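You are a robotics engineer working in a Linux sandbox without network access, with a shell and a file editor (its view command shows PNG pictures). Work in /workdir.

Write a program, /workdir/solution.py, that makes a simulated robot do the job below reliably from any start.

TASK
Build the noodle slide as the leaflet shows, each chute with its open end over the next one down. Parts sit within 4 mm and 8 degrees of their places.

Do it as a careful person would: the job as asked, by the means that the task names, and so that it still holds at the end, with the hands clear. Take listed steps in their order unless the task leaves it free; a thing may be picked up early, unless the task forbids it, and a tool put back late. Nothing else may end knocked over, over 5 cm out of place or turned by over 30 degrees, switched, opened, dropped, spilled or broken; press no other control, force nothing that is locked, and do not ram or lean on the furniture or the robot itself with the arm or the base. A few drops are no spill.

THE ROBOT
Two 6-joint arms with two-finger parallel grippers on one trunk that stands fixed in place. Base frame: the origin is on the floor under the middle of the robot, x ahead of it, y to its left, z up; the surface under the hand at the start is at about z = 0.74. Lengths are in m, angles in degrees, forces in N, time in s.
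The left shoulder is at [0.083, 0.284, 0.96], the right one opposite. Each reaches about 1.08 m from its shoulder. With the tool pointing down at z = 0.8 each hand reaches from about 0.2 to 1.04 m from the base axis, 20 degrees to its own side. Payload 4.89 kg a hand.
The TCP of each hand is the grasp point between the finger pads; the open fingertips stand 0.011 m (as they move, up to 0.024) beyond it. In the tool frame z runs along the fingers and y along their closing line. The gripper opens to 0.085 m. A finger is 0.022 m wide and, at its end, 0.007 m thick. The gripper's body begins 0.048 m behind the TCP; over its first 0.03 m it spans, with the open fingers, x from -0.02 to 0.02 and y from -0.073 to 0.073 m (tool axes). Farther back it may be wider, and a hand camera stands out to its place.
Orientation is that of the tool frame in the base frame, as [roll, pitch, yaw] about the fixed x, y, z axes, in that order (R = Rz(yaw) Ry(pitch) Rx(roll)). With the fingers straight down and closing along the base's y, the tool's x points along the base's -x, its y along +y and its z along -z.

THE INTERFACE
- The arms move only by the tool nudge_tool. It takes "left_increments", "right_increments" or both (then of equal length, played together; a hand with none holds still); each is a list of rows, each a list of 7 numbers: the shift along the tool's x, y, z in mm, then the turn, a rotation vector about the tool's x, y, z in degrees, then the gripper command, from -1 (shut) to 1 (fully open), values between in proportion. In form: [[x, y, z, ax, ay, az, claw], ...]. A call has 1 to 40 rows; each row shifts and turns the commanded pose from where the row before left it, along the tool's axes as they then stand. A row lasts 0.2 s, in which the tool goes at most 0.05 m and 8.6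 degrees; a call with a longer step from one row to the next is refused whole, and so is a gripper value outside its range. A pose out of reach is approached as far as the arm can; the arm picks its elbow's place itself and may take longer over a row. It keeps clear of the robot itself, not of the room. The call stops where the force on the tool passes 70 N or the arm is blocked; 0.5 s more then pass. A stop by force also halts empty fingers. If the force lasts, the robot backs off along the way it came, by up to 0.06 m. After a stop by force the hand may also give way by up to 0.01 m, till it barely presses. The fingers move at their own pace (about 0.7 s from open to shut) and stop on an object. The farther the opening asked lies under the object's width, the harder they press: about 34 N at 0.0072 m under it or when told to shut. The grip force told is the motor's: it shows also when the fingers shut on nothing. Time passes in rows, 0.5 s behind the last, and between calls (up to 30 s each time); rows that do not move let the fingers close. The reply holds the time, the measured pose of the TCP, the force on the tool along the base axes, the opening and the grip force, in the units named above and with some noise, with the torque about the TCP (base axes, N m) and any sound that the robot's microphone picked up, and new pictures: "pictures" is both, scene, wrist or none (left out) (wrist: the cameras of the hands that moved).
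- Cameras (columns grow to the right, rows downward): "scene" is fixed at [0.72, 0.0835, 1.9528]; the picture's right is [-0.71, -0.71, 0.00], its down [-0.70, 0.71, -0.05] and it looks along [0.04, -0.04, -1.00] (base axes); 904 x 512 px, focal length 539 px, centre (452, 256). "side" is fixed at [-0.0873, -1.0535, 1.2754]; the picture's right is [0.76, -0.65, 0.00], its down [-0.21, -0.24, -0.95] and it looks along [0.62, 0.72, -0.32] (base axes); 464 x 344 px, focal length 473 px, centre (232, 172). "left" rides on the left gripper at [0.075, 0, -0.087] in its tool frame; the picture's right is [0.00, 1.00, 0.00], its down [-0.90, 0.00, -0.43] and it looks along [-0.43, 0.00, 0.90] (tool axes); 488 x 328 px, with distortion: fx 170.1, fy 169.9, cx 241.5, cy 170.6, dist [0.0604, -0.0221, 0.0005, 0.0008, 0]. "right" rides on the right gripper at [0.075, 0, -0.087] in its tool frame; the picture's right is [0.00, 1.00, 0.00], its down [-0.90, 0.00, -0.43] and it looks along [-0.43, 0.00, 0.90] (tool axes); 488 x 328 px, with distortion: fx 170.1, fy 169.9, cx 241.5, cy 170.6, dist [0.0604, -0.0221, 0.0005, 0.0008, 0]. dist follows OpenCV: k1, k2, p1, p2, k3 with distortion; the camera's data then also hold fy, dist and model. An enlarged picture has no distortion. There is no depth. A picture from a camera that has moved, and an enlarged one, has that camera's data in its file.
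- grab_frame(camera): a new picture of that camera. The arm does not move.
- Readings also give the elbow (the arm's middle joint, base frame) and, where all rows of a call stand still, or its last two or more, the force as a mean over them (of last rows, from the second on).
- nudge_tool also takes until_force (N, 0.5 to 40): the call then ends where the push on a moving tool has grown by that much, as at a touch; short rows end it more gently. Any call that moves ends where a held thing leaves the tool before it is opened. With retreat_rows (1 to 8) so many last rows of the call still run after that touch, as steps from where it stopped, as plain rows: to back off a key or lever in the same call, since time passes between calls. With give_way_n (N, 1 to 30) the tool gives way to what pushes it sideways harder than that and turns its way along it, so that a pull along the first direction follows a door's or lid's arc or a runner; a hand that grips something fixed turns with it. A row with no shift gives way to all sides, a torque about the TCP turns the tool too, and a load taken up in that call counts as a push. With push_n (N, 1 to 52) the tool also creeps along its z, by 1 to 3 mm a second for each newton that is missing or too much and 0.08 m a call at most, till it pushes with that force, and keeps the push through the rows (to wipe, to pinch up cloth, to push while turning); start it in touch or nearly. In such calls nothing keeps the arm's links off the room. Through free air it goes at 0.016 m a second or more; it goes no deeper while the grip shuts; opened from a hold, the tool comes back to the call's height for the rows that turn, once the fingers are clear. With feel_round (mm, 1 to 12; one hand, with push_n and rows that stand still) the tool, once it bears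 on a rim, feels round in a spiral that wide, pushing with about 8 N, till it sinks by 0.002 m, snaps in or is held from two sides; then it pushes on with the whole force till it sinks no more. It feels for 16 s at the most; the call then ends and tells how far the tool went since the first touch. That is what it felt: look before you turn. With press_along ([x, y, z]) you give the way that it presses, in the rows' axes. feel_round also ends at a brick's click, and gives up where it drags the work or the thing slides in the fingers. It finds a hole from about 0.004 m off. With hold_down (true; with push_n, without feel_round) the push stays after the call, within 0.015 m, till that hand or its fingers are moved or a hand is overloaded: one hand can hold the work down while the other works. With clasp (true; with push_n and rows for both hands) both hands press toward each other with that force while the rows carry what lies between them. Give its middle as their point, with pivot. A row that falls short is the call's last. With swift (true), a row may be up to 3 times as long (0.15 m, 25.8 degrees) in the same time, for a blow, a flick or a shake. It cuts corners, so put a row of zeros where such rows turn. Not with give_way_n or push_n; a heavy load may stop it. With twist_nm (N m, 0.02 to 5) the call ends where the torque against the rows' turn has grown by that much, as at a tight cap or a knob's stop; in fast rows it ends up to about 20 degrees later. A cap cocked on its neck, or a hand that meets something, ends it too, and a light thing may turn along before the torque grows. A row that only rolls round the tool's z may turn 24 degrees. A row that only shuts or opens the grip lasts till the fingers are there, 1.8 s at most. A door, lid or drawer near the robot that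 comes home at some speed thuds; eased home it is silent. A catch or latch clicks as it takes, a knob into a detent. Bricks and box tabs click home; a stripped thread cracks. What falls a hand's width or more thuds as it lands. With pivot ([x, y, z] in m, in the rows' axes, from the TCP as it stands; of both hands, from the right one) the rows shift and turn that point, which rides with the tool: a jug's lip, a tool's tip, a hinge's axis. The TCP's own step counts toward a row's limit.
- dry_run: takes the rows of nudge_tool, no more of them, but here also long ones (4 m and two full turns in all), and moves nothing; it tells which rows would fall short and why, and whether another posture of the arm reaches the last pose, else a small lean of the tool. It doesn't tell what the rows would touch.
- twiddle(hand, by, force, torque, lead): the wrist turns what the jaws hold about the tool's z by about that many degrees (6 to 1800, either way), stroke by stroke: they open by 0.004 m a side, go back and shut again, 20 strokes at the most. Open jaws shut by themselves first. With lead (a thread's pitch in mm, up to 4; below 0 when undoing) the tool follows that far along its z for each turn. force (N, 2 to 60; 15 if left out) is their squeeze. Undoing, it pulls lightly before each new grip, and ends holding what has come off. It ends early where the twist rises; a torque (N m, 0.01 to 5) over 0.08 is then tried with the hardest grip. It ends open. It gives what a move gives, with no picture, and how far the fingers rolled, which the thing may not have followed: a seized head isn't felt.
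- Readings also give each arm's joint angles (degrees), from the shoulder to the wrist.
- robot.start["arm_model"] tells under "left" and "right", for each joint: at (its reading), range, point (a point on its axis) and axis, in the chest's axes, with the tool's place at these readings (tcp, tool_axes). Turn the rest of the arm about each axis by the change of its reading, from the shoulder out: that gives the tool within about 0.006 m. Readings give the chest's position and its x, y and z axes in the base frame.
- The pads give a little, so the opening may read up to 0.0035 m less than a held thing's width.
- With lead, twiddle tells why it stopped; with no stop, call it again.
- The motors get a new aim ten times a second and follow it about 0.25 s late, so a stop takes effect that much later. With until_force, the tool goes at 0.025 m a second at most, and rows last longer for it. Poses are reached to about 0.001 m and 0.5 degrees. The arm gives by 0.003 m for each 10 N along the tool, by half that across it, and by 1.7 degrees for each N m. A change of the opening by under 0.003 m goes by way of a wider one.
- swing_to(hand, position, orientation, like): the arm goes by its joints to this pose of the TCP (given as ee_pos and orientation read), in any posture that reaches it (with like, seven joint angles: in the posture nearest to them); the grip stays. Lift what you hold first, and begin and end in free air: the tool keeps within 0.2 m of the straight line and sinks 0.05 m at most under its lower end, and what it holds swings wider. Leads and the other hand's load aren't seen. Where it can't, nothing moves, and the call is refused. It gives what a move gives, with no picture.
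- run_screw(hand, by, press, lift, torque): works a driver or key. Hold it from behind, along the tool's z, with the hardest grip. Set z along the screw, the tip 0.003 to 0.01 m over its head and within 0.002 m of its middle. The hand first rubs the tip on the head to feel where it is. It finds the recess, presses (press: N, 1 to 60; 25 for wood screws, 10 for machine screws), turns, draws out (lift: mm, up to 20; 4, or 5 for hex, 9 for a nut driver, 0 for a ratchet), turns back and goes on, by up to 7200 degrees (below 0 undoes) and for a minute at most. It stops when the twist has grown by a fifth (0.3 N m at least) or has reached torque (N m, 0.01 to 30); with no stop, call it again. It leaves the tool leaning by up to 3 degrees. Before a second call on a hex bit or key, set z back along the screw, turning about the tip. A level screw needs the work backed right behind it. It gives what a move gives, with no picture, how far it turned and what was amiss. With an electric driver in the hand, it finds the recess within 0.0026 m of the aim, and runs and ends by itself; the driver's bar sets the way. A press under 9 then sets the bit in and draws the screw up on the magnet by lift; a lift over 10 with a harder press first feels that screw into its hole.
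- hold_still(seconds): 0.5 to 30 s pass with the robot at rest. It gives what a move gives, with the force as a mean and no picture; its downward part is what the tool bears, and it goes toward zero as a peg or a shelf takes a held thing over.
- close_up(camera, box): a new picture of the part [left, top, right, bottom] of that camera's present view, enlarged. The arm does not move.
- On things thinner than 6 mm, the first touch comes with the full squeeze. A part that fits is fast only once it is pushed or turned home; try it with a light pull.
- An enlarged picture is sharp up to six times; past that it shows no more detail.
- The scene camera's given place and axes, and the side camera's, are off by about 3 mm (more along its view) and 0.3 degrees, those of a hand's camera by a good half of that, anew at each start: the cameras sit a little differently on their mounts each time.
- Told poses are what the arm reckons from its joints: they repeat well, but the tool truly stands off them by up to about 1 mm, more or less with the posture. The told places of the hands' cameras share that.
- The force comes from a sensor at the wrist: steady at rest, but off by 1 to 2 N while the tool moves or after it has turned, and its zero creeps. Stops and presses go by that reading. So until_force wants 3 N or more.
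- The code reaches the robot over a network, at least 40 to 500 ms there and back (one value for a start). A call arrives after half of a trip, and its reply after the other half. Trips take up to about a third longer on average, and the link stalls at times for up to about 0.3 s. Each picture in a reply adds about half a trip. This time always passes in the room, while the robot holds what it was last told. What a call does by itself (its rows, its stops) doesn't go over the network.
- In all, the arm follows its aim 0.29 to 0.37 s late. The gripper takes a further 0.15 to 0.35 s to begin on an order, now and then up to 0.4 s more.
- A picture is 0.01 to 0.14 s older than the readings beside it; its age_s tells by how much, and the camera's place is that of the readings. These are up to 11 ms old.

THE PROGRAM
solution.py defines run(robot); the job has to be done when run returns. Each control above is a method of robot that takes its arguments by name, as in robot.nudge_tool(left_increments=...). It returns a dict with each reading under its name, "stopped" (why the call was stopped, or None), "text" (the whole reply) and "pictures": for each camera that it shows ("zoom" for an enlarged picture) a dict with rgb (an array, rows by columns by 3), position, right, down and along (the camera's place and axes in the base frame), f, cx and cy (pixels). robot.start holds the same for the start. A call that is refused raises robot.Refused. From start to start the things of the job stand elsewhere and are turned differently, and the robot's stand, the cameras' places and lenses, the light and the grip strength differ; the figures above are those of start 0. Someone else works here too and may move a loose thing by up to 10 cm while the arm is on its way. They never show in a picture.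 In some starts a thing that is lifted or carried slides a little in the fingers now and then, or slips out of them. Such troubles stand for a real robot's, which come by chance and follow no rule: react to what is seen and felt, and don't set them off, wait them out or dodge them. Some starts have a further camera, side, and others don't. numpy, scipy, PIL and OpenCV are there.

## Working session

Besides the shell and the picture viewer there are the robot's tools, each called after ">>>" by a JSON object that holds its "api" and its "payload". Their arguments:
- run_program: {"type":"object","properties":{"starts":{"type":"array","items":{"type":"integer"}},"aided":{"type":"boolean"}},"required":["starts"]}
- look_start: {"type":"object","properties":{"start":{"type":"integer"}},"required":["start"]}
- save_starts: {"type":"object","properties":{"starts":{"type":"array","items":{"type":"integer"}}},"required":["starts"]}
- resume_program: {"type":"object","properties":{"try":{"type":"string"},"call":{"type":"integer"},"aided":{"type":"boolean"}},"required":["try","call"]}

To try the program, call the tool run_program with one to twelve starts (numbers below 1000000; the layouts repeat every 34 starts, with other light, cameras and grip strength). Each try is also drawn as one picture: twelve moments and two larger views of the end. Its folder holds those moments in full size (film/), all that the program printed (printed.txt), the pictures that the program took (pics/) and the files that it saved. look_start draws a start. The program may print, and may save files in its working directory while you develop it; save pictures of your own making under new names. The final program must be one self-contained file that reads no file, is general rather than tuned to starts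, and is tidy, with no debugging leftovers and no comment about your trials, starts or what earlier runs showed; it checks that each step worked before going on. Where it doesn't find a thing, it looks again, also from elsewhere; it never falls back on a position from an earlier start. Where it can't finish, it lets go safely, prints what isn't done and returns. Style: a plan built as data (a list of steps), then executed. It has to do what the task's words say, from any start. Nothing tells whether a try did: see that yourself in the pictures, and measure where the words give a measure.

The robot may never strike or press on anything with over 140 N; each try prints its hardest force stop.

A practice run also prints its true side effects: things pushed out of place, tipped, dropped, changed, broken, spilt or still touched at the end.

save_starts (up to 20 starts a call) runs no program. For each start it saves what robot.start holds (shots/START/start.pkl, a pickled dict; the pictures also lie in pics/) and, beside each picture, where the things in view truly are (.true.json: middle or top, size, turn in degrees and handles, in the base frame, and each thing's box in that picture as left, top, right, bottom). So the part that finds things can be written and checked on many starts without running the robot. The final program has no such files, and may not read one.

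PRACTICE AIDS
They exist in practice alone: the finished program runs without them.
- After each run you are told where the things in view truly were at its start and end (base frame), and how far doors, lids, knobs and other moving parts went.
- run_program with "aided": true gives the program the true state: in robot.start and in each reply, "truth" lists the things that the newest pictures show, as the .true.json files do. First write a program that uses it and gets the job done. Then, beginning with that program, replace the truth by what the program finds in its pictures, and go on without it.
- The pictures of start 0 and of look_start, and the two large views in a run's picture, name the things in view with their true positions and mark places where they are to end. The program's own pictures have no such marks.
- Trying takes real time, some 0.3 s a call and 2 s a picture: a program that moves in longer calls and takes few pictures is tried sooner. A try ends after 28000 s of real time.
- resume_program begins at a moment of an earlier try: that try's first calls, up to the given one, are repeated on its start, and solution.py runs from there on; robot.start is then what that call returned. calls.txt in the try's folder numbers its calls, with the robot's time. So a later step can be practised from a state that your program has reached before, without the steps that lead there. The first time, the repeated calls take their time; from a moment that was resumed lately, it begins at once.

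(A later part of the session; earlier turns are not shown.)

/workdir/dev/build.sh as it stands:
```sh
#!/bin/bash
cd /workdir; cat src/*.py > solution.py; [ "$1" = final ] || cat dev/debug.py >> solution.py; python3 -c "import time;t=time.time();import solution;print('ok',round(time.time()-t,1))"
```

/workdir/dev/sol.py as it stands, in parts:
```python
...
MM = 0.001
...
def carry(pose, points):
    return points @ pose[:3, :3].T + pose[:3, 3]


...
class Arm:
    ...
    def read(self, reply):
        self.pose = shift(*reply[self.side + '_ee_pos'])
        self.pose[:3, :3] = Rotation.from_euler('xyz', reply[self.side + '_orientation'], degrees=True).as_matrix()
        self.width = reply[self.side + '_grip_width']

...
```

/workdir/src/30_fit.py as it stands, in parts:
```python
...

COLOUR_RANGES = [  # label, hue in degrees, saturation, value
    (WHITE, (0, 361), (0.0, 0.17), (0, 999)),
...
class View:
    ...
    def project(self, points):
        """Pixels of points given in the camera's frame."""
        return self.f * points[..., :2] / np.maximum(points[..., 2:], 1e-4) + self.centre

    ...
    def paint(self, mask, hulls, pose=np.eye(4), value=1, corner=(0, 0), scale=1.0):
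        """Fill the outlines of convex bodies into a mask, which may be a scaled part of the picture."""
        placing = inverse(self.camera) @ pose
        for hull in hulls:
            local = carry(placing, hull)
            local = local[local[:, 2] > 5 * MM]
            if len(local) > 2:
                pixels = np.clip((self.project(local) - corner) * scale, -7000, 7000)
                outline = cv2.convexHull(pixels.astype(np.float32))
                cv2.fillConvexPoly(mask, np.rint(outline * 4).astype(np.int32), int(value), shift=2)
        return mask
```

```bash
cd /workdir; cat src/40_arm.py src/50_plan.py
```

```text
# ---------------------------------------------------------------- moving and looking with an arm

FULL_OPENING = 0.085


class Setback(Exception):
    """Something did not go as planned; the job looks round and tries again."""


class Thing:
    """A thing in the room; it may ride on the base or in a hand."""

    def __init__(self, kind, pose):
        self.kind, self.shape, self.local, self.carrier = kind, kind.shape, pose, None

    @property
    def pose(self):
        return self.local if self.carrier is None else self.carrier.pose @ self.local

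    @pose.setter
    def pose(self, pose):
        self.local = pose if self.carrier is None else inverse(self.carrier.pose) @ pose

    @property
    def middle(self):
        return carry(self.pose, self.shape.middle)

    @property
    def corners(self):
        return carry(self.pose, self.shape.corners)

    def ride_on(self, carrier):
        pose, self.carrier = self.pose, carrier
        self.pose = pose


class Arm:
    """One arm with its gripper and camera."""

    def __init__(self, robot, side):
        self.robot, self.side = robot, side
        self.linkage = Linkage(robot.start, side)
        self.opening, self.load, self.grip = FULL_OPENING, None, None
        self.read(robot.start)
        self.lens = robot.start['pictures'][side]
        self.eye = inverse(self.pose) @ View(self.lens).told
        self.mount, self.gains, self.calibrated = np.eye(4), np.ones(3), False
        self.rest = shift(0.4, 0.45 * self.linkage.sign, 1.0) @ pointing(0)

    def read(self, reply):
        self.pose = shift(*reply[self.side + '_ee_pos'])
        self.pose[:3, :3] = Rotation.from_euler('xyz', reply[self.side + '_orientation'], degrees=True).as_matrix()
        self.width = reply[self.side + '_grip_width']

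    def send(self, twists, **options):
        """Play rows of motion; tells whether a touch ended them."""
        claw = min(2 * self.opening / FULL_OPENING - 1, 1)
        rows = [[*map(float, twist[:3] / MM), *map(float, np.degrees(twist[3:])), float(claw)] for twist in twists]
        for first in range(0, len(rows), 40):
            reply = self.robot.nudge_tool(**{self.side + '_increments': rows[first:first + 40]}, **options)
            self.read(reply)
            if self.load and self.width < max(self.grip.width - 12 * MM, 0.5 * MM):
                raise Setback(f'the {self.load.kind.name} is not in the fingers')
            if reply['stopped'] and 'until_force' not in options:
                raise Setback(f'the {self.side} arm was stopped: {reply["stopped"]}')
            if reply['stopped']:
                return True
        return False

    def follow(self, poses, stride=30 * MM, pause=1, **options):
        """Go straight from pose to pose, and stay for some rows at the last."""
        twists, here = [], self.pose
        for pose in poses:
            distance, angle = gap(here, pose)
            count = max(1, math.ceil(distance / stride), math.ceil(angle / 7.5))
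            steps = [between(here, pose, k / count) for k in range(count + 1)]
            twists += [to_twist(inverse(a) @ b) for a, b in zip(steps, steps[1:])]
            here = pose
        return self.send(twists + [np.zeros(6)] * pause, **options)

    def set_opening(self, opening):
        self.opening = opening
        self.send([np.zeros(6)] * 2)

    def look(self, points=None, past_load=False):
        """A picture just wide enough for the points, blind where the hand is in the way."""
        size = np.array(self.lens['rgb'].shape[1::-1], float)
        middle, span = size / 2, size
        if points is not None:
            local = carry(inverse(self.pose @ self.eye), points)
            flat = np.clip(local[:, :2] / np.maximum(local[:, 2:], 0.01), -1.5, 1.5)
            pixels = flat * self.lens['f'] + (self.lens['cx'], self.lens['cy'])
            span = size * np.clip(((np.ptp(pixels, axis=0) * 1.1 + 24) / size).max(), 1 / 5, 1)
            middle = np.clip((pixels.min(0) + pixels.max(0)) / 2, span / 2, size - span / 2)
        reply = self.robot.close_up(camera=self.side, box=np.r_[middle - span / 2, middle + span / 2].round().tolist())
        view = View(reply['pictures']['zoom'], self.mount, self.gains)
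        self.pose = view.told @ inverse(self.eye)
        view.paint(view.blind, Gripper.at(self.width).hulls[:-1], self.pose)
        if past_load and self.load:
            view.paint(view.blind, self.load.shape.hulls, self.load.pose)
        view.blind = cv2.dilate(view.blind, np.ones((3, 3)), iterations=round(view.f / 60))
        return view


# ---------------------------------------------------------------- keeping clear, and choosing grips

LOW = TABLE + 17 * MM  # above the rims and pegs of the trays
BACKED_OFF = shift(0, 0, -75 * MM)


class Obstacles:
    """The surfaces of things, to measure how clear of them an arm stays."""

    def __init__(self, things):
        points = np.concatenate([carry(t.pose, t.shape.cloud) for t in things] + [np.full((1, 3), 9.0)])
        self.points = points[points[:, 2] > TABLE + 8 * MM].astype(np.float32)
        self.tree = cKDTree(self.points)

    def clearance(self, arm, joints, opening, load=None, floor=LOW):
        """The least gap, up to 30 mm, of the arm, its gripper and the load (a thing in the tool's frame)."""
        pose, chain = arm.linkage.place(joints)
        gripper = Gripper.at(opening)
        local = carry(inverse(pose).astype(np.float32), self.points)
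        near = (np.abs(local[:, 0] - 0.02) < 0.11) & (np.abs(local[:, 1]) < 0.105) & (np.abs(local[:, 2] + 0.05) < 0.105)
        balls = np.linspace(chain[2:-1], chain[3:], 5).reshape(-1, 3)
        gaps = [30 * MM, gripper.distances(local[near]).min(), carry(pose, gripper.corners)[:, 2].min() - floor,
                self.tree.query(balls, distance_upper_bound=0.1)[0].min() - 0.058, balls[:, 2].min() - 0.058 - LOW]
        if load is not None:
            points = carry(pose @ load.local, load.shape.cloud[::3])
            gaps += [self.tree.query(points, distance_upper_bound=0.03)[0].min(), points[:, 2].min() - LOW]
        return min(gaps)

    def allow(self, arm, pose, opening, margin, load=None, floor=LOW):
        joints, reached = arm.linkage.solve(pose)
        return reached and self.clearance(arm, joints, opening, load, floor) >= margin


def sweep(arm, stops, stride, degrees):
    """Joint angles in small steps from stop to stop."""
    path = []
    for a, b in zip(stops, stops[1:]):
        poses = [arm.linkage.place(joints)[0] for joints in np.linspace(a, b, 5)]
        distance, angle = np.max([gap(p, q) for p, q in zip(poses, poses[1:])], axis=0)
        path += list(np.linspace(a, b, 1 + math.ceil(4.4 * max(distance / stride, angle / degrees, 0.01)))[1:])
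    return path


def raised(arm, pose, height, inward):
    """Joint angles above a pose, drawn toward the shoulder at least as far as the reach demands."""
    toward = unit((arm.linkage.root - pose[:3, 3]) * (1, 1, 0))
    poses = np.array([shift(*(toward * d + Z_AXIS * max(height - pose[2, 3], 0))) @ pose
                      for d in inward + np.arange(0, 0.2, 0.01)])
    joints, reached = arm.linkage.solve(poses)
    return joints[reached.argmax()]


def route(arm, obstacles, goal):
    """The stops, as joint angles, of the lowest clear way to a pose, or None."""
    ends = (arm.pose, goal)
    first, last = (arm.linkage.solve(pose)[0] for pose in ends)
    opening = arm.width if arm.load else max(arm.opening, arm.width)
    slack = [obstacles.clearance(arm, joints, opening, arm.load) - 2 * MM for joints in (first, last)]

    def clear(joints):
        pose = arm.linkage.place(joints)[0]
        margin = min(18 * MM, *(s + 0.12 * gap(pose, end)[0] for s, end in zip(slack, ends)))
        return obstacles.clearance(arm, joints, opening, arm.load) >= margin

    for inward, height in itertools.product((0, 0.06, 0.15), np.arange(0.75, 1.16, 0.03)):
        if height > min(pose[2, 3] for pose in ends) or height < 0.76:
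            stops = [first, *(raised(arm, pose, height, inward) for pose in ends), last]
            path = sweep(arm, stops, 12 * MM, 5)
            if all(clear(joints) for k in range(4) for joints in path[k::4]):
                return stops
    return None


def awkwardness(arm, tools, rise):
    """A cost for each tool pose; infinite unless it, and the poses above and behind it, are in reach."""
    joints, reached = arm.linkage.solve(tools)
    for other in (shift(0, 0, rise) @ tools, tools @ BACKED_OFF):
        near, also = arm.linkage.solve(other)
        reached &= also & (np.abs(near - joints).max(-1) < 60)
        joints[..., 2] = np.minimum(joints[..., 2], near[..., 2])
    slant = np.degrees(np.arccos(np.clip(-tools[..., 2, 2], -1, 1)))
    cost = (slant / 35) ** 2 + (np.maximum(35 - joints[..., 2], 0) / 12) ** 2
    cost += (np.maximum(np.abs(joints[..., 5]) - 130, 0) / 35) ** 2
    return np.where(reached & (slant < 70), cost, np.inf)


def suits(kind, grip):
    """Whether the gripper has room round the part itself in this grip."""
    if grip.fits is None:
        points = carry(inverse(grip.pose), kind.shape.cloud)
        shut = Gripper.at(grip.width).distances(points)
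        grip.fits = (Gripper.at(grip.opening).distances(points).min() > 2.5 * MM
                     and shut[:2].min() > -2.5 * MM and shut[4:].min() > 3 * MM)
    return grip.fits


def has_room(arm, obstacles, kind, pose, grip):
    """Whether an open hand can come to a part at this pose, shut on it and leave again."""
    tool = pose @ grip.pose
    lowest = carry(pose, kind.shape.corners)[:, 2].min()
    floor = min(lowest + (10 * MM if tilt_of(pose) < 25 and lowest > TABLE - 3 * MM else 0), LOW - 2 * MM)
    return (carry(tool, Gripper.at(grip.width).corners)[:, 2].min() > max(floor, TABLE) + 3 * MM
            and suits(kind, grip)
            and all(obstacles.allow(arm, tool @ shift(0, 0, -back * MM), grip.opening, margin * MM, floor=TABLE - 2 * MM)
                    for back, margin in ((0, 3), (25, 4), (50, 5), (75, 7))))


class Chooser:
    """Finds the easiest way to take one of some parts and bring it to one of some poses."""

    def __init__(self, takers, arms, obstacles_without, banned):
        self.takers, self.arms, self.banned = takers, arms, banned
        self.obstacles_without = functools.cache(obstacles_without)
        self.checked = {}

    def room(self, arm, part, pose, index):
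        key = (arm, part, pose.tobytes(), index)
        if key not in self.checked:
            self.checked[key] = has_room(arm, self.obstacles_without(part), part.kind, pose, part.kind.grips[index])
        return self.checked[key]

    def taking_costs(self, arm, part):
        tools = part.pose @ part.kind.grip_poses
        costs = awkwardness(arm, tools, part.kind.depth + 15 * MM) + [grip.cost for grip in part.kind.grips]
        costs += np.abs(arm.linkage.solve(tools @ BACKED_OFF)[0] - arm.linkage.solve(arm.pose)[0]).max(1) / 250
        for pose in self.banned:
            costs += 6 * ((np.abs(tools - pose)[:, :3] * (1, 1, 1, 12)).max((1, 2)) < 0.3)
        return costs

    def direct(self, parts, goals, limit=14):
        """Cost, arm, part and grip that take a part to a goal in one go, or None."""
        rows, pairs = [], list(itertools.product(self.takers, parts))
        for k, (arm, part) in enumerate(pairs):
            costs = self.taking_costs(arm, part) + awkwardness(arm, goals[:, None] @ part.kind.grip_poses,
                                                               part.kind.depth + 15 * MM)
            rows += [(costs[goal, index], k, goal, index) for goal, index in np.argwhere(costs < limit)]
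        for cost, k, goal, index in sorted(rows):
            arm, part = pairs[k]
            if self.room(arm, part, part.pose, index) and self.room(arm, part, goals[goal], index):
                return Carry(arm, part, part.kind.grips[index], None)
        return None

    def best(self, arms, part, poses, costs_of, count):
        """The cheapest few grips with room at any of the poses, for each arm."""
        found = []
        for arm in arms:
            costs = costs_of(arm)
            order = (np.unravel_index(k, costs.shape) for k in np.argsort(costs, axis=None)[:1500])
            usable = ((costs[k, index], arm, index) for k, index in order
                      if np.isfinite(costs[k, index]) and self.room(arm, part, poses[k], index))
            found += itertools.islice(usable, count)
        return found

    def relayed(self, part, goals, spots):
        """A carry to a free spot, from where the part can go on to a goal or at least lies more upright."""
        kind, rise = part.kind, part.kind.depth + 15 * MM
        takes = self.best(self.takers, part, [part.pose], lambda arm: self.taking_costs(arm, part)[None], 40)
        gives = self.best(self.arms, part, goals, lambda arm: awkwardness(arm, goals[:, None] @ kind.grip_poses, rise)
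                          + [grip.cost for grip in kind.grips], 25)
        for rest in sorted(kind.rests, key=tilt_of) if takes and gives and len(spots) else ():
            if tilt_of(rest) > 1 and not 45 < tilt_of(rest) < tilt_of(part.pose) - 30:
                continue
            centred = shift(*-carry(rest, kind.shape.middle)[:2]) @ rest
            stages = np.array([shift(*spot) @ spin @ centred for spot in spots for spin in turns(Z_AXIS, 15)])
            legs = [takes, gives] if tilt_of(rest) < 1 else [takes]
            costs = [np.array([cost + awkwardness(arm, stages @ kind.grip_poses[index], rise)
                               for cost, arm, index in leg]) for leg in legs]
            totals = sum(c.min(0) for c in costs) + np.linalg.norm(stages[:, :3, 3] - goals[0, :3, 3], axis=1) * 2
            for k in np.argsort(totals)[:150]:
                if not np.isfinite(totals[k]) or not self.fits_at(part, stages[k]):
                    continue
                picks = [next((leg[i] for i in np.argsort(c[:, k])[:12]
                               if np.isfinite(c[i, k]) and self.room(leg[i][1], part, stages[k], leg[i][2])), None)
                         for leg, c in zip(legs, costs)]
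                if all(picks):
                    return Carry(picks[0][1], part, kind.grips[picks[0][2]], stages[k])
        return None

    def fits_at(self, part, pose):
        points = carry(pose, part.shape.cloud[::3])
        return self.obstacles_without(part).tree.query(points, distance_upper_bound=0.03)[0].min() > 15 * MM


Carry = collections.namedtuple('Carry', 'arm part grip stage')
```

```bash
cd /workdir; cat src/60_job.py; cat dev/debug.py
```

```text
# ---------------------------------------------------------------- the job

Step = collections.namedtuple('Step', 'number kind site facing', defaults=[0])

PLAN = [  # the leaflet's steps; facing is the turn of a chute's open end or the nozzle on the base
    Step(2, WHEEL, 'forks'),
    Step(2, CUP, 'ring'),
    Step(3, LONG_POST, 'first peg'),
    Step(3, LONG_POST, 'second peg'),
    Step(3, LONG_POST, 'third peg'),
    Step(3, LONG_POST, 'fourth peg'),
    Step(3, SHORT_POST, 'fifth peg'),
    Step(4, LONG_POST, 'first peg'),
    Step(4, LONG_POST, 'second peg'),
    Step(4, SHORT_POST, 'first peg'),
    Step(4, SHORT_POST, 'third peg'),
    Step(5, CHUTE, 'fifth peg', 180),
    Step(6, CHUTE, 'fourth peg', -90),
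    Step(7, CHUTE, 'third peg'),
    Step(8, CHUTE, 'second peg'),
    Step(9, SPOUT, 'first peg')]

KINDS = list(dict.fromkeys(step.kind for step in PLAN))
WORKSPACE = np.array([(0.55, -0.8), (1.3, 0.8)])
FOREGROUND = oblong(620, 1000, -550, 550, 750) * MM
PEG = Shape(peg(0, 0, 0, DARK))
TRIES = 2


def faces_of(things):
    return [carry(thing.pose, thing.shape.faces) for thing in things]


def around(points, margin):
    """Corners of the box that holds the points with a margin."""
    return np.array(list(itertools.product(*zip(points.min(0) - margin, points.max(0) + margin))))


def levelled(pose):
    return shift(*pose[:3, 3]) @ turn(Z_AXIS, math.degrees(math.atan2(pose[1, 0] - pose[0, 1], pose[0, 0] + pose[1, 1])))


def refine(kind, pose, views, loose, screens, frame=None, reach=5.0, spin=False):
    """Agreement and pose after a fit; with spin, the turn of a post's square peg is searched for too."""
    start = pose
    pose = fit(kind.shape, pose, views, loose, frame, screens, reach)
    if spin and kind.height:
        twist = max((turn(Z_AXIS, angle) for angle in range(-45, 45, 5)),
                    key=lambda twist: agreement(kind.shape, pose @ twist, views, screens))
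        pose = fit(kind.shape, pose @ twist, views, loose, frame, screens, 1.5, prior=start @ twist)
    return agreement(kind.shape, pose, views, screens), pose


class Job:
    """What is known of the table, and the actions that build the slide."""

    def __init__(self, robot):
        self.robot = robot
        self.arms = [Arm(robot, 'left'), Arm(robot, 'right')]
        self.base = self.leaflet = self.overview = None
        self.loose, self.built, self.stands, self.banned = [], {}, [], []
        self.scene_mount = np.eye(4)

    # ------------------------------------------------------------ what stands where

    def things(self, without=None):
        """Everything on the table."""
        things = [self.base, self.leaflet, *self.loose, *self.built.values()]
        things += [] if without and without.kind is WHEEL else self.stands
        return [t for t in things if t and t is not without and t.carrier not in self.arms]

    def screens(self, without):
        return faces_of(t for t in self.things(without) if t not in self.stands)

    def below(self, step):
        """The built part that a step's part goes on, or None where that is the base."""
        lower = [s for s in PLAN[:PLAN.index(step)] if s.site == step.site]
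        return self.built.get(lower[-1]) if lower else None

    def place_of(self, step):
        """Where the leaflet puts a step's part, on the base as it stands."""
        height = sum(s.kind.height for s in PLAN[:PLAN.index(step)] if s.site == step.site)
        return self.base.pose @ shift(*np.multiply(SITES[step.site], MM) + height * Z_AXIS) @ turn(Z_AXIS, step.facing)

    def level_at(self, point):
        """The height of what a thing at that point lies on."""
        x, y, _ = carry(inverse(self.base.pose), point)
        return TABLE + (15 if abs(x) < 155 and abs(y) < 107 else 2) * MM

    def free_spots(self):
        """Places on the bare table where a part can be set down."""
        grid = np.array([(x, y, TABLE) for x in np.arange(0.63, 0.98, 0.025) for y in np.arange(-0.6, 0.61, 0.025)])
        discs = grid[:, None] + np.r_[circle(25, 0, count=12), circle(12, 0, count=6)] * MM
        return grid[(self.overview.lookup(self.overview.labels, self.overview.pixels(discs), OTHER) == WOOD).all(1)]

    # ------------------------------------------------------------ moving

    def travel(self, arm, goal):
        """Bring an arm to a pose by a clear way, with the other arm out of the way."""
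        for other in self.arms:
            if other is not arm and goal is not arm.rest:
                self.park(other)
        stops = route(arm, Obstacles(self.things()), goal)
        if stops is None:
            raise Setback(f'there is no clear way for the {arm.side} arm')
        poses = []
        for leg in zip(stops, stops[1:]):
            if np.abs(leg[1] - leg[0]).max() > 0.05:
                poses += [arm.linkage.place(joints)[0] for joints in sweep(arm, leg, 29 * MM, 7)]
                poses.append(poses[-1])
        arm.follow(poses, pause=2)

    def park(self, arm):
        if gap(arm.pose, arm.rest)[0] > 0.03:
            self.travel(arm, arm.rest)

    def lookout(self, arm, point, distance, spin):
        """A pose from which a hand looks at a point, with its wrist spun by about so much; or None."""
        heading = math.degrees(math.atan2(*(point - arm.linkage.root)[1::-1]))
        obstacles = Obstacles(self.things())
        for farther, lean, more in itertools.product((0, 0.04, 0.08), (15, 30, 45), (0, 20, -20)):
            pose = shift(*point) @ pointing(heading, lean) @ turn(Z_AXIS, spin + more) @ shift(0, 0, -distance - farther)
            if arm.linkage.solve(pose)[0][2] > 25 and obstacles.allow(arm, pose, arm.opening, 20 * MM, arm.load):
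                return pose
        return None

    def views_of(self, arm, point, distance, spins, points=None):
        """Pictures of a point from several sides."""
        for spin in spins:
            pose = self.lookout(arm, point, distance, spin)
            if pose is not None:
                self.travel(arm, pose)
                yield arm.look(points, past_load=True)

    # ------------------------------------------------------------ surveying the table

    def scene_view(self, zoom=3):
        """The scene camera's picture, stitched from close-ups of the table."""
        whole = self.robot.grab_frame(camera='scene')['pictures']['scene']
        plain = View(whole)
        table = plain.paint(np.zeros_like(plain.blind), [oblong(580, 1200, -720, 720, 760) * MM])
        columns, rows = (np.linspace(0, size, zoom + 1).round().astype(int) for size in plain.size)
        boxes = [[int(v) for v in (left, top, right, bottom)] for left, right in zip(columns, columns[1:])
                 for top, bottom in zip(rows, rows[1:]) if table[top:bottom, left:right].mean() > 0.02]
        tiles = [self.robot.close_up(camera='scene', box=box)['pictures']['zoom'] for box in boxes]
        view = View(stitch(whole, tiles, zoom), self.scene_mount)
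        view.balance(FOREGROUND)
        return view

    def survey(self):
        """Look over the whole table with the arms drawn back, and find every part anew."""
        for arm in self.arms:
            self.park(arm)
        view = self.overview = self.scene_view()
        self.loose = []
        self.find_fixtures(view)
        if not all(arm.calibrated for arm in self.arms):
            self.calibrate()
        for step in reversed(PLAN):
            part = self.built.get(step)
            if part and not any(self.below(s) is part for s in self.built) and not self.is_there(part, view):
                del self.built[step]
        self.add_parts(view)
        self.search_with_hands()

    def find_fixtures(self, view):
        """Find the leaflet and the base."""
        pose = find_large(view, LEAFLET, WORKSPACE)
        if pose is not None:
            self.leaflet = Thing(LEAFLET, pose)
        if self.base and self.follow_base([view]):
            return
        pose = find_large(view, BASE, WORKSPACE, faces_of(self.built.values()))
        if pose is None:
            raise Setback('the base is not to be seen')
        self.base = self.base or Thing(BASE, pose)
        self.base.pose = shift(0, 0, TABLE - pose[2, 3]) @ levelled(pose)

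    def follow_base(self, views):
        """Fit the base near its known pose; tells whether it is there."""
        quality, pose = refine(BASE, self.base.pose, views, spread((5, 5, 0.4), (0.02, 0.02, 2)), self.screens(self.base))
        if quality > 0.33:
            self.base.pose = pose
        return quality > 0.33

    def calibrate(self):
        """Learn how the cameras sit and tint, from looks at the base from several sides."""
        for arm in self.arms:
            views = list(self.views_of(arm, self.base.middle, 0.14, (-100, 0, 100)))
            if len(views) < 2:
                continue
            arm.gains = np.median([view.balance(FOREGROUND) for view in views], axis=0)
            for view in views:
                view.develop(arm.gains)
            loose = spread((10, 10, 0.4), (0.02, 0.02, 2))
            pose = fit(BASE.shape, self.base.pose, views, loose, reach=14)
            pose = fit(BASE.shape, pose, views, loose, mount_loose=spread((2, 2, 3), 0.2))
            if agreement(BASE.shape, pose, views) < 0.33:
                raise Setback(f'the {arm.side} camera does not show the base where it should be')
            self.base.pose, arm.mount, arm.calibrated = pose, views[0].mount, True
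        view = self.overview
        fit(BASE.shape, self.base.pose, [view], spread(0.01, 0.001), reach=14, mount_loose=spread((3, 3, 5), 0.3))
        self.scene_mount = view.mount
        self.find_fixtures(view)

    def is_there(self, part, view):
        """Whether a built part shows at its place, or is hidden there."""
        screens = self.screens(part)
        if len(Outline(part.shape, part.pose, view, screens).points) < 25:
            return True
        quality, pose = refine(part.kind, part.pose, [view], spread((3, 3, 0.3), (0.3, 0.3, 3)), screens, reach=3)
        return quality > 0.25 and gap(pose, part.pose)[0] < 5 * MM

    def missing(self, kind):
        return sum(step.kind is kind and step not in self.built for step in PLAN) - sum(p.kind is kind for p in self.loose)

    def add_parts(self, view):
        """Add the missing parts that a view shows."""
        known = np.zeros_like(view.blind)
        for thing in self.things():
            if thing is not self.base and thing not in self.stands:
                view.paint(known, thing.shape.hulls, thing.pose)
        known = cv2.dilate(known, np.ones((5, 5)))
        found = find_parts(view, [kind for kind in KINDS if self.missing(kind)], WORKSPACE, known, self.level_at,
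                           faces_of([*self.loose, *self.built.values()]))
        for _, kind, pose in sorted(found, key=lambda entry: -entry[0]):
            taken = Obstacles([*self.loose, *self.built.values()]).tree
            if self.missing(kind) and (taken.query(carry(pose, kind.shape.cloud))[0] < 4 * MM).mean() < 0.25:
                self.loose.append(Thing(kind, pose))

    def search_with_hands(self):
        """Look from close by for what the scene camera did not show."""
        places = [self.base.middle] + [np.array([x, y, TABLE]) for y in (-0.55, -0.25, 0.25, 0.55) for x in (0.7, 0.98)]
        unseen = lambda p: self.overview.lookup(self.overview.blind, self.overview.pixels(around(p[None], 0.1)), 1).mean()
        for place in sorted(places, key=unseen, reverse=True):
            if any(map(self.missing, KINDS)):
                arm = self.arms[place[1] < 0]
                for view in self.views_of(arm, place, 0.16, (0, 120 * arm.linkage.sign)):
                    self.add_parts(view)
                    if not any(map(self.missing, KINDS)):
                        break

    # ------------------------------------------------------------ taking a part

    def inspect(self, arm, part):
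        """Measure a loose part from close by; the pictures that it took, or None if it has gone elsewhere."""
        kind, screens = part.kind, self.screens(part)
        box = around(part.corners, 6 * MM)
        views = [arm.look(box)]
        unknown = views[0].blind.copy()
        for other in self.things(part):
            if other.kind.colours == kind.colours and other not in self.stands:
                views[0].paint(unknown, other.shape.hulls, other.pose)
        _, _, guess = explain(views[0], [kind], views[0].pixels(part.middle), np.ones_like(unknown), unknown,
                              self.level_at(part.middle), screens)
        starts = [part.pose] + ([] if guess is None else [guess])
        quality, pose = max((refine(kind, start, views, spread((8, 8, 3), (t, t, 10)), screens, spin=True)
                             for start in starts for t in [0.15 if tilt_of(start) < 2 else 5]), key=lambda entry: entry[0])
        if quality > 0.3 and (quality < 0.5 or tilt_of(pose) > 2):
            views += itertools.islice(self.views_of(arm, part.middle, 0.09, (80, -80, 150, 0), box), 2)
            quality, pose = max((refine(kind, start, views, spread(10, 15), screens, reach=8, spin=True)
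                                 for start in [pose] + starts), key=lambda entry: entry[0])
        if quality > 0.35:
            part.pose = pose
            return views
        self.loose.remove(part)
        self.add_parts(arm.look())
        if self.missing(kind):
            raise Setback(f'a {kind.name} is not where it was')
        return None

    def choose(self, parts, goals, arms):
        """The next carry for one of the parts: to a goal if one can be made, else to a free spot."""
        chooser = Chooser(arms, self.arms, lambda part: Obstacles(self.things(part)), self.banned)
        direct = chooser.direct(parts, goals) if goals is not None else None
        relays = (chooser.relayed(part, goals, self.free_spots()) for part in parts)
        return direct or next(filter(None, relays), None)

    def fetch(self, parts, goals):
        """Take up one of the parts; returns the carry, or None if it must be chosen again."""
        carry_ = self.choose(parts, goals, self.arms)
        if carry_ is None:
            raise Setback(f'no grip is free on a {parts[0].kind.name}')
        arm, part = carry_.arm, carry_.part
        arm.opening = carry_.grip.opening
        self.travel(arm, part.pose @ carry_.grip.pose @ BACKED_OFF)
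        views = self.inspect(arm, part)
        carry_ = views and self.choose([part], goals, [arm])
        if carry_:
            self.take(arm, part, carry_.grip, views)
        return carry_

    def take(self, arm, part, grip, views):
        """Come down round a part, look once more, shut the fingers and lift it."""
        tool = part.pose @ grip.pose
        self.banned.append(tool)
        arm.opening = grip.opening
        self.travel(arm, tool @ BACKED_OFF)
        if arm.follow([tool @ shift(0, 0, -30 * MM)], 10 * MM, 0) or arm.follow([tool @ shift(0, 0, -6 * MM)], 4 * MM, 2, until_force=6):
            raise Setback(f'the fingers met something near the {part.kind.name}')
        view, screens = arm.look(part.corners), self.screens(part)
        tilt = 0.15 if tilt_of(part.pose) < 1 else 3
        pose = fit(part.shape, part.pose, views + [view], spread(3, (tilt, tilt, 3)), screens=screens, reach=3)
        if agreement(part.shape, pose, [view], screens) < 0.25:
            raise Setback(f'the {part.kind.name} is not between the fingers')
        part.pose = pose
        if arm.follow([pose @ grip.pose], 2 * MM, 2, until_force=6):
            raise Setback(f'the fingers met something near the {part.kind.name}')
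        arm.set_opening(0)
        if abs(arm.width - grip.width) > 6 * MM or arm.width < 0.5 * MM:
            raise Setback(f'the fingers did not shut on the {part.kind.name} as they should')
        if part.kind is WHEEL and not self.stands:
            self.stands.append(Thing(WHEEL, pose))
        part.ride_on(arm)
        part.local = shift(0, -(part.local @ grip.pose)[1, 3], 0) @ part.local
        arm.load, arm.grip = part, grip
        arm.follow([shift(0, 0, part.kind.depth + 15 * MM) @ arm.pose], 6 * MM)
        self.banned.pop()

    # ------------------------------------------------------------ placing a part

    def check_hold(self, arm):
        """Measure how the load sits in the fingers."""
        part = arm.load
        views = [arm.look(around(part.corners, 2 * MM))]
        frame = arm.pose @ shift(0, 0, 12 * MM)
        firm = refine(part.kind, part.pose, views, spread((0.7, 0.4, 0.7), (0.7, 0.7, 2)), (), frame, 2.5)
        loose = refine(part.kind, part.pose, views, spread((5, 1, 5), (4, 8, 6)), (), frame, 6)
        if max(firm[0], loose[0]) < 0.5:
            starts = [frame @ shift(x * MM, 0, z * MM) @ turn(Y_AXIS, angle) @ inverse(frame) @ part.pose
                      for x, z, angle in itertools.product((-8, 0, 8), (0, 10), (-25, 0, 25))]
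            loose = max([loose] + [refine(part.kind, start, views, spread((5, 1, 5), (4, 8, 6)), (), frame, 6, True)
                                   for start in starts], key=lambda entry: entry[0])
        quality, part.pose = loose if loose[0] > firm[0] + 0.04 else firm
        if quality < 0.25:
            raise Setback(f'the {part.kind.name} does not show in the fingers')

    def tool_for(self, arm, goals):
        """The goal that the load can best be brought to as it is held, or None."""
        part = arm.load
        tools = goals @ inverse(part.local)
        costs = awkwardness(arm, tools, part.kind.depth + 15 * MM)
        costs += np.abs(arm.linkage.solve(tools)[0] - arm.linkage.solve(arm.pose)[0]).max(1) / 250
        obstacles = Obstacles(self.things(part))
        for k in np.argsort(costs):
            if np.isfinite(costs[k]) and all(
                    obstacles.allow(arm, tools[k] @ shift(0, 0, -back * MM), arm.grip.opening, MM, floor=TABLE)
                    for back in (0, 25, 50, 75)):
                return k
        raise Setback(f'the {part.kind.name} cannot be put in place as it is held')

    def viewpoint(self, arm, goal):
        """A pose near a goal from which the camera sees the seat past the load."""
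        part = arm.load
        tool = goal @ inverse(part.local)
        marks = carry(goal, np.r_[circle(9, 12, count=8), circle(15, 0, count=8)] * MM)
        shapes = np.concatenate([Gripper.at(arm.width).faces, carry(part.local, part.shape.faces)])
        others = np.concatenate(faces_of(t for t in self.things() if t not in (self.base, *self.stands)
                                         and np.linalg.norm(t.middle - marks[0]) > t.shape.radius + 5 * MM) + [shapes[:0]])
        options = []
        for rise, aside, heading in itertools.product((18, 35, 55), (15, 30, 45, 65), range(0, 360, 30)):
            pose = turn(Z_AXIS, heading) @ shift(aside * MM, 0, part.kind.depth + rise * MM)
            pose = shift(*pose[:3, 3]) @ tool
            seen = carry(inverse(pose @ arm.eye), marks)
            faces = np.concatenate([carry(inverse(arm.eye), shapes), carry(inverse(pose @ arm.eye), others)])
            lost = hidden(seen, faces) | (np.abs(seen[:, :2]) > seen[:, 2:] * (1.2, 0.85)).any(1)
            options.append((300 * lost.mean() + aside + 0.7 * rise, len(options), pose))
        obstacles = Obstacles(self.things())
        for *_, pose in sorted(options):
            if obstacles.allow(arm, pose, arm.width, 10 * MM, part):
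                return pose
        raise Setback(f'there is no room to bring the {part.kind.name} near its place')

    def measure_seat(self, arm, step):
        """The pose that a step's part is to take, as this hand's camera sees it; None if the base has moved."""
        before = self.base.pose
        wide = arm.look(past_load=True)
        if not self.follow_base([wide]):
            pose = find_large(wide, BASE, WORKSPACE)
            if pose is None:
                raise Setback('the base is not where it was')
            self.base.pose = shift(0, 0, TABLE - pose[2, 3]) @ levelled(pose)
        if gap(before, self.base.pose)[0] > 6 * MM:
            return None
        seat, below = self.place_of(step), self.below(step)
        if step.site not in PEGS:
            return seat
        views = [arm.look(carry(seat, around(PEG.corners, 14 * MM)), past_load=True)]
        if below is None:
            return fit(PEG, seat, views, spread((0.7, 0.7, 0.01), 0.01), screens=self.screens(self.base), reach=2)
        quality, pose = refine(below.kind, below.pose, views, spread((1.5, 1.5, 0.02), (0.1, 0.1, 2)),
                               self.screens(below), reach=3)
        if quality < 0.25:
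            raise Setback(f'the post on the {step.site} does not show')
        below.pose = pose
        return levelled(pose @ shift(0, 0, below.kind.height)) @ turn(Z_AXIS, step.facing)

    def lower(self, arm, goal, depth):
        """Bring the load straight down to a pose, gently; how far short of it the load stopped."""
        tool = goal @ inverse(arm.load.local)
        for above in (9 * MM, 5 * MM, 2 * MM):
            arm.follow([shift(0, 0, depth + above) @ tool], 5 * MM, 2)
        for force in (5, 8):
            arm.follow([shift(0, 0, -1 * MM) @ tool], 1.5 * MM, 2, until_force=force)
            short = arm.load.pose[2, 3] - goal[2, 3]
            if not 2 * MM < short < depth - 0.7 * MM:
                break
        return short

    def release(self, arm):
        """Open the fingers and draw the hand back."""
        part, arm.load = arm.load, None
        part.ride_on(None)
        arm.set_opening(min(arm.width + 12 * MM, FULL_OPENING))
        arm.follow([arm.pose @ shift(0, 0, -30 * MM)], 6 * MM, 0)
        arm.follow([arm.pose @ shift(0, 0, -45 * MM)], 12 * MM, 2)

    def mount(self, arm, step):
        """Put the load on its seat, and see that it sits there."""
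        part, kind = arm.load, arm.load.kind
        nudges = [[(0, 0)], [(0, 0)], [(0, 0)] + [tuple(p[:2]) for p in circle(2, 0, count=6)]]
        for _ in range(6):
            goals = self.place_of(step) @ kind.twins
            self.travel(arm, self.viewpoint(arm, goals[self.tool_for(arm, goals)]))
            seat = self.measure_seat(arm, step)
            if seat is None:
                continue
            self.check_hold(arm)
            goal = seat @ kind.twins[self.tool_for(arm, seat @ kind.twins)]
            self.travel(arm, shift(0, 0, kind.depth + 15 * MM) @ goal @ inverse(part.local))
            if any(self.lower(arm, shift(x * MM, y * MM) @ goal, kind.depth) < 2.5 * MM for x, y in nudges.pop(0)):
                self.release(arm)
                part.pose = seat
                return self.confirm(arm, step, part)
            arm.follow([shift(0, 0, kind.depth + 15 * MM) @ goal @ inverse(part.local)], 5 * MM)
            if not nudges:
                break
        raise Setback(f'the {kind.name} does not go onto the {step.site}')

    def confirm(self, arm, step, part):
        """Count a part as built if a picture shows it on its seat."""
        views = [arm.look(around(part.corners, 4 * MM))]
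        quality, pose = refine(part.kind, part.pose, views, spread((1, 1, 3), (1, 1, 3)), self.screens(part), reach=3)
        distance, angle = gap(pose, self.place_of(step))
        if quality < 0.3 or distance > 4 * MM or angle > 7:
            raise Setback(f'the {part.kind.name} does not sit on the {step.site}')
        part.pose = shift(*part.pose[:3, 3]) @ levelled(shift(*-pose[:3, 3]) @ pose)
        part.ride_on(self.base)
        self.loose.remove(part)
        self.built[step] = part

    def set_down(self, arm, stage):
        """Put the load on the bare table."""
        part = arm.load
        self.travel(arm, shift(0, 0, 35 * MM) @ stage @ inverse(part.local))
        self.check_hold(arm)
        self.lower(arm, stage, 0)
        self.release(arm)
        part.pose = stage

    # ------------------------------------------------------------ the steps

    def do(self, step):
        """Carry a part to the step's place, by way of the table where one grip will not do."""
        for _ in range(6):
            parts = [part for part in self.loose if part.kind is step.kind]
            if not parts:
                raise Setback(f'no {step.kind.name} is to be seen')
            carry_ = self.fetch(parts, self.place_of(step) @ step.kind.twins)
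            if carry_ and carry_.stage is None:
                return self.mount(carry_.arm, step)
            if carry_:
                self.set_down(carry_.arm, carry_.stage)
        raise Setback(f'no {step.kind.name} could be brought to the {step.site}')

    def free_hands(self):
        """After a setback, set down what is held and draw the hands back."""
        for arm in self.arms:
            arm.set_opening(arm.opening) if not arm.load else None
            if arm.load:
                self.release(arm)
            elif arm.pose[0, 3] > 0.5:
                arm.set_opening(min(max(arm.opening, arm.width + 12 * MM), FULL_OPENING))
                arm.follow([arm.pose @ BACKED_OFF], 10 * MM)


def run(robot):
    job = Job(robot)
    stale = True
    for _ in range(len(PLAN) + TRIES):
        try:
            if stale:
                job.free_hands() if job.base else None
                job.survey()
                stale = False
            step = next((step for step in PLAN if step not in job.built), None)
            if step is None:
                break
            job.do(step)
        except (Setback, robot.Refused) as setback:
            print('Trying again:', setback)
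            stale = True
    for arm in job.arms:
        job.park(arm)


# ======== development logging (not part of the final program)
import time as _time, traceback as _tb, pickle as _pickle
_S = {'t': 0, 'n': 0, 'truth': {}, 'force': {}}
def _d(P): return '(%.1f %.1f %.1f y%.1f t%.1f)' % (*(P[:3, 3] * 1000), math.degrees(math.atan2(P[1, 0], P[0, 0])), tilt_of(P))
def _tw(T):
    t = to_twist(T); return '[%.1f %.1f %.1f | %.1f %.1f %.1f]' % (*(t[:3] * 1000), *np.degrees(t[3:]))
def _log(*a): print('%4d %5.0f' % (_S['n'], _S['t']), *a, flush=True)
class _Robot:
    def __init__(s, r): s._r = r; s.start = r.start; s.Refused = r.Refused
    def __getattr__(s, name):
        f = getattr(s._r, name)
        def g(**k):
            _S['n'] += 1
            r = f(**k); _S['t'] = r.get('time_s', _S['t'])
            for side in ('left', 'right'):
                if side + '_contact_force' in r: _S['force'][side] = r[side + '_contact_force']
            if r.get('truth'): _S['truth'] = r['truth']
            if r.get('stopped') and ('until_force' not in k or not _S.get('said')): _S['said'] = 1; _log('   stopped:', r['stopped'])
            if 'sound' in r.get('text', '') or 'heard' in r.get('text', ''): _log('   text:', [l for l in r['text'].split('\n') if 'sound' in l or 'heard' in l])
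            return r
        return g
def _true(thing):
    c = [t for t in _S['truth'] or [] if t['name'].endswith(thing.kind.name)]
    if not c: return ''
    t = min(c, key=lambda t: np.linalg.norm(thing.middle - t['centre'])); P = thing.pose
    dy = (math.degrees(math.atan2(P[1, 0], P[0, 0])) - t['yaw'] + 180) % 360 - 180
    if thing.kind.height: dy = (dy + 45) % 90 - 45
    return 'ERR %s y%.1f t%.1f/%d' % (np.round((thing.middle - t['centre']) * 1000, 1), dy, tilt_of(P), t['tilt'])
def _wrap(cls, name, after):
    f = getattr(cls, name)
    def g(self, *a, **k):
        _S['q'] = []; t = _time.process_time(); r = f(self, *a, **k); after(self, r, _time.process_time() - t, *a); return r
    setattr(cls, name, g)
_refine = refine
def refine(*a, **k):
    r = _refine(*a, **k); _S.setdefault('q', []).append(round(r[0], 2)); _S['lastq'] = _S.get('lastq', [])[-3:] + [r]; return r
_wrap(Job, 'survey', lambda s, r, t: _log('survey %.0fs' % t, 'base', _d(s.base.pose), 'leaflet', s.leaflet and _d(s.leaflet.pose), 'missing', [k.name for k in KINDS if s.missing(k)], 'built', len(s.built), 'odd', [(p.kind.name, _d(p.pose)) for p in s.loose if tilt_of(p.pose) > 3]))
_wrap(Job, 'calibrate', lambda s, r, t: _log('mounts', *[_tw(a.mount) for a in s.arms], _tw(s.scene_mount), [a.gains.round(2) for a in s.arms]))
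_wrap(Job, 'choose', lambda s, r, t, *a: _log('  choose %.1fs' % t, r and (r.arm.side, r.part.kind.name, _d(r.part.pose), 'w%d c%.1f slant %.0f' % (r.grip.width * 1000, r.grip.cost, 180 - tilt_of(r.part.pose @ r.grip.pose)), r.stage is not None and _d(r.stage))))
_wrap(Job, 'inspect', lambda s, r, t, arm, p: _log('  inspect', r and len(r), _S['q'], _d(p.pose), _true(p)))
_wrap(Job, 'take', lambda s, r, t, arm, p, g, v: _log('  took w%.1f' % (arm.width * 1000), _tw(p.local @ g.pose)))
_wrap(Job, 'check_hold', lambda s, r, t, arm: _log('  hold', _S['q'][:2], len(_S['q']) > 2 and max(_S['q']), 'w%.1f' % (arm.width * 1000), _tw(arm.load.local @ arm.grip.pose), 'loose', _tw(inverse(arm.pose) @ _S['lastq'][-1][1] @ arm.grip.pose), _true(arm.load)))
_wrap(Job, 'measure_seat', lambda s, r, t, arm, st: _log('  seat', _S['q'], 'base', _d(s.base.pose), r is not None and _tw(inverse(s.base.pose) @ r @ turn(Z_AXIS, -st.facing))))
_wrap(Job, 'lower', lambda s, r, t, arm, goal, d: _log('  lower short %.1f' % (r * 1000), 'off', _tw(inverse(goal) @ arm.load.pose), 'F', _S['force'][arm.side]))
_wrap(Job, 'confirm', lambda s, r, t, arm, st, p: _log('BUILT', st.number, st.kind.name, st.site, _S['q'], _tw(inverse(s.place_of(st)) @ _S['lastq'][-1][1]), _true(p)))
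_init = Setback.__init__
def _setback(self, *a):
    _init(self, *a); _log('SETBACK', *a, _S.get('q', [])[:4], _S.get('lastq') and _d(_S['lastq'][-1][1]))
Setback.__init__ = _setback
_run = run
def run(robot):
    t = _time.process_time()
    try: _run(_Robot(robot))
    except Exception: _tb.print_exc(); print(_tb.format_exc())
    _log('END cpu %.0f' % (_time.process_time() - t))
```

```bash
cd /workdir; python3 - <<'E'
import re
p='src/30_fit.py'; s=open(p).read()
old=s[s.index("            local = carry(placing, hull)"):]
new='''            local = carry(placing, hull)
            ahead = local[:, 2] > NEAREST
            if ahead.any() and not ahead.all():
                a, b = local[ahead, None], local[~ahead]
                cuts = a + (b - a) * (a[..., 2:] - NEAREST) / (a[..., 2:] - b[..., 2:])
                local = np.r_[local[ahead], cuts.reshape(-1, 3)]
            if ahead.any():
                outline = cv2.convexHull(np.float32((self.project(local) - corner) * scale))
                cv2.fillConvexPoly(mask, np.rint(outline * 4).astype(np.int32), int(value), shift=2)
        return mask
'''
s=s.replace(old,new).replace("COLOUR_RANGES = [","NEAREST = 15 * MM\n\nCOLOUR_RANGES = [")
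open(p,'w').write(s)
E
dev/build.sh; cat dev/util.py; ls runs; cat runs/009*/printed.txt | tail -20; ls runs/009*/pics
```

```text
ok 0.6
import sys,json,glob,importlib,os
sys.path.insert(0,'/workdir/dev')
import numpy as np, cv2
from mont import mont
from truth import truth
src=''.join(open(f).read() for f in sorted(glob.glob('/workdir/src/*.py')))
open('/workdir/dev/sol.py','w').write(src)
import sol
from sol import *
def loadpic(f):
    if not f.startswith('/') and not f.startswith(('runs','shots')):
        r,n=f.split('/'); f=glob.glob(f'/workdir/runs/{int(r):03d}_*/pics/{int(n):03d}_*.png')[0][:-4]
    p=json.load(open(f+'.json')); p['rgb']=cv2.imread(f+'.png')[...,::-1].copy(); return p
def draw(view,items,scale=2,screens=(),crop=None):
    im=cv2.resize(np.clip(view.image[...,::-1]*1.1,0,255).astype('u1'),None,fx=scale,fy=scale,interpolation=cv2.INTER_CUBIC)
    allp=[]
    for shape,pose in items:
        o=Outline(shape,pose,view,screens,most=700)
        px=view.pixels(carry(pose,o.points)); allp.append(px)
        for p in px: cv2.circle(im,tuple(np.rint((p+.5)*scale-.5).astype(int).tolist()),1 if scale>=2 else 0,(255,0,255),-1)
    if crop:
        px=np.concatenate(allp)
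        if len(px):
            c=(px.min(0)+px.max(0))/2*scale; h=max((px.max(0)-px.min(0)).max()*scale/2+15,30)
            im=cv2.resize(cv2.getRectSubPix(im,(int(2*h),int(2*h)),tuple(map(float,c))),(crop,crop),interpolation=cv2.INTER_AREA)
        else: im=np.zeros((crop,crop,3),'u1')
    return im
def at(x,y,z,yaw=0): return shift(x,y,z)@turn(Z_AXIS,yaw)
def desc(P): return '%.1f %.1f %.1f yaw %.1f tilt %.1f'%(*(P[:3,3]*1000),math.degrees(math.atan2(P[1,0],P[0,0])),tilt_of(P))
MOUNT=np.eye(4); MOUNT[:3]=np.array([[0,1,0],[-.9023,0,-.4311],[-.4311,0,.9023],[.075,0,-.087]]).T
def handview(n,w=0.085,mount=np.eye(4)):
    v=View(loadpic(n),mount); v.tool=v.told@inverse(MOUNT); v.w=w
    v.paint(v.blind,Gripper.at(w).hulls[:-1],v.tool); v.blind=cv2.dilate(v.blind,np.ones((3,3),'u1'),iterations=int(v.f*0.003/0.1))
    return v
PAL=np.array([(0,0,0),(0,160,0),(150,230,200),(0,230,255),(0,0,255),(20,50,110),(255,120,0),(70,70,70),(230,230,230),(150,120,170)],'u1')
REGION=np.array([(x,y,0.75) for x in (.62,1.0) for y in (-.55,.55)])
def scene(d,n=4):
    w=loadpic(f'{d}/pics/{n:03d}_scene'); tiles=[loadpic(f'{d}/pics/{k:03d}_zoom') for k in range(n+1,n+10)]
    v=View(stitch(w,tiles,3)); v.balance(REGION); return v
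def topdown(v,img,res=1.0,x=(1.2,.57),y=(.7,-.75)):
    X,Y=np.meshgrid(np.arange(*x,-res*MM),np.arange(*y,-res*MM),indexing='ij')
    return cv2.remap(img,v.pixels(np.stack([X,Y,0*X+.75],-1)).astype('f4'),None,cv2.INTER_NEAREST)
def bgr(v): return np.clip(v.image[...,::-1]*1.1,0,255).astype('u1')
002_start0
003_start1
004_start0
005_start0
006_start0
007_start0
008_start0
008_start13
008_start5
009_start0
    return _ureduce(a,
                    func=_quantile_ureduce_func,
    ...<5 lines>...
                    overwrite_input=overwrite_input,
                    method=method)
    r = func(a, **kwargs)
    result = _quantile(arr,
                       quantiles=q,
    ...<2 lines>...
                       out=out,
                       weights=wgt)
    slices_having_nans = np.isnan(arr[-1, ...])
                                  ~~~^^^^^^^^^
IndexError: index -1 is out of bounds for axis 0 with size 0

  16    29 END cpu 2
000_left.json
000_left.png
000_right.json
000_right.png
000_scene.json
000_scene.png
000_side.json
000_side.png
004_scene.json
004_scene.png
005_zoom.json
005_zoom.png
006_zoom.json
006_zoom.png
007_zoom.json
007_zoom.png
008_zoom.json
008_zoom.png
009_zoom.json
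009_zoom.png
010_zoom.json
010_zoom.png
011_zoom.json
011_zoom.png
014_zoom.json
014_zoom.png
016_zoom.json
016_zoom.png
019_zoom.json
019_zoom.png
```

>>> {"api": "run_program", "payload": {"starts": [0], "aided": true}}

```text
start 0: the program ran to its end; ended at 571 s after 303 calls; force stops 0; side effects: none; picture: runs/010_start0/film.png
truly, at the start (base frame, m): noodle slide base middle [0.879, -0.062, 0.765], turned -89.0 degrees; short post middle [0.687, 0.016, 0.764], turned -65.0 degrees; chute middle [0.677, -0.461, 0.765], turned 167.0 degrees; long post middle [0.737, 0.246, 0.786], turned -176.0 degrees; chute middle [0.776, -0.316, 0.765], turned -90.0 degrees; long post middle [0.8, 0.475, 0.782], turned -157.0 degrees; short post middle [0.985, 0.468, 0.764], turned -38.0 degrees; chute middle [0.855, -0.316, 0.765], turned -90.0 degrees; long post middle [0.714, 0.176, 0.786], turned -77.0 degrees; long post middle [1.026, 0.231, 0.782], turned 83.0 degrees; chute middle [0.934, -0.316, 0.765], turned -90.0 degrees; long post middle [0.882, 0.189, 0.786], turned -74.0 degrees; long post middle [0.673, 0.105, 0.782], turned 154.0 degrees; short post middle [0.748, 0.362, 0.768], turned 77.0 degrees; spout middle [0.67, -0.05, 0.759], turned 94.0 degrees; water wheel middle [0.905, -0.44, 0.769], turned -90.0 degrees
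truly, at the end (base frame, m): noodle slide base middle [0.879, -0.062, 0.765], turned -89.0 degrees; short post middle [0.847, -0.139, 0.778], turned -89.0 degrees; chute middle [0.847, -0.143, 0.811], turned 91.0 degrees; long post middle [0.912, -0.187, 0.796], turned -178.0 degrees; chute middle [0.776, -0.316, 0.765], turned -90.0 degrees; long post middle [0.958, 0.07, 0.868], turned -177.0 degrees; short post middle [0.958, 0.071, 0.922], turned -87.0 degrees; chute middle [0.855, -0.316, 0.765], turned -90.0 degrees; long post middle [0.958, 0.071, 0.796], turned 1.0 degrees; long post middle [0.959, -0.021, 0.796], turned 92.0 degrees; chute middle [0.934, -0.316, 0.765], turned -90.0 degrees; long post middle [0.959, -0.022, 0.868], turned -87.0 degrees; long post middle [0.96, -0.126, 0.796], turned 91.0 degrees; short post middle [0.96, -0.126, 0.85], turned 1.0 degrees; spout middle [0.67, -0.05, 0.759], turned 94.0 degrees; water wheel middle [0.845, -0.051, 0.782], turned -89.0 degrees
t post third peg [np.float64(0.7)] [1.1 0.8 -1.6 | -0.2 -0.0 0.1] ERR [-2.8  0.1  0.7] y0.0 t0.0/0
 268   518   choose 0.0s ('right', 'chute', '(674.1 -457.0 754.2 y167.5 t0.2)', 'w40 c0.0 slant 0', False)
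 270   524   inspect 1 [np.float64(0.57), np.float64(0.85)] (671.6 -460.3 743.1 y167.4 t0.0) ERR [-1.5 -0.1 -1.8] y0.4 t0.0/0
 270   524   choose 0.0s ('right', 'chute', '(671.6 -460.3 743.1 y167.4 t0.0)', 'w40 c0.0 slant 0', False)
 277   535   took w40.0 [0.5 0.0 0.6 | -0.3 0.1 0.3]
 280   541   seat [np.float64(0.56), np.float64(0.64)] base (874.7 -61.7 741.3 y-89.3 t0.1) [75.5 -29.5 50.0 | 0.1 -0.0 -0.3]
 281   541   hold [np.float64(0.62), np.float64(0.64)] False w39.6 [0.1 0.1 2.1 | -0.4 2.6 -0.4] loose [-0.6 -0.1 3.3 | -0.5 4.2 -0.3] ERR [-0.8  1.3 -1.6] y0.5 t2.9/3
 286   551   lower short -1.0 off [0.7 -0.4 -1.0 | 0.0 0.3 -0.2] F [-0.6, -0.9, -0.1]
 290   557 SETBACK the chute does not sit on the fifth peg [np.float64(0.8)] (846.6 -138.7 789.2 y90.9 t0.7)
Trying again: the chute does not sit on the fifth peg
Traceback (most recent call last):
  File "solution.py", line 1649, in run
    try: _run(_Robot(robot))
         ~~~~^^^^^^^^^^^^^^^
  File "solution.py", line 1584, in run
    job.survey()
    ~~~~~~~~~~^^
  File "solution.py", line 1628, in g
    _S['q'] = []; t = _time.process_time(); r = f(self, *a, **k); after(self, r, _time.process_time() - t, *a); return r
                                                ~^^^^^^^^^^^^^^^
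  File "solution.py", line 1254, in survey
    self.search_with_hands()
    ~~~~~~~~~~~~~~~~~~~~~~^^
  File "solution.py", line 1327, in search_with_hands
    arm = self.arms[place[1] < 0]
          ~~~~~~~~~^^^^^^^^^^^^^^
TypeError: list indices must be integers or slices, not numpy.bool
Traceback (most recent call last):
  File "solution.py", line 1649, in run
    try: _run(_Robot(robot))
         ~~~~^^^^^^^^^^^^^^^
  File "solution.py", line 1584, in run
    job.survey()
    ~~~~~~~~~~^^
  File "solution.py", line 1628, in g
    _S['q'] = []; t = _time.process_time(); r = f(self, *a, **k); after(self, r, _time.process_time() - t, *a); return r
                                                ~^^^^^^^^^^^^^^^
  File "solution.py", line 1254, in survey
    self.search_with_hands()
    ~~~~~~~~~~~~~~~~~~~~~~^^
  File "solution.py", line 1327, in search_with_hands
    arm = self.arms[place[1] < 0]
          ~~~~~~~~~^^^^^^^^^^^^^^
TypeError: list indices must be integers or slices, not numpy.bool

 303   570 END cpu 31
```

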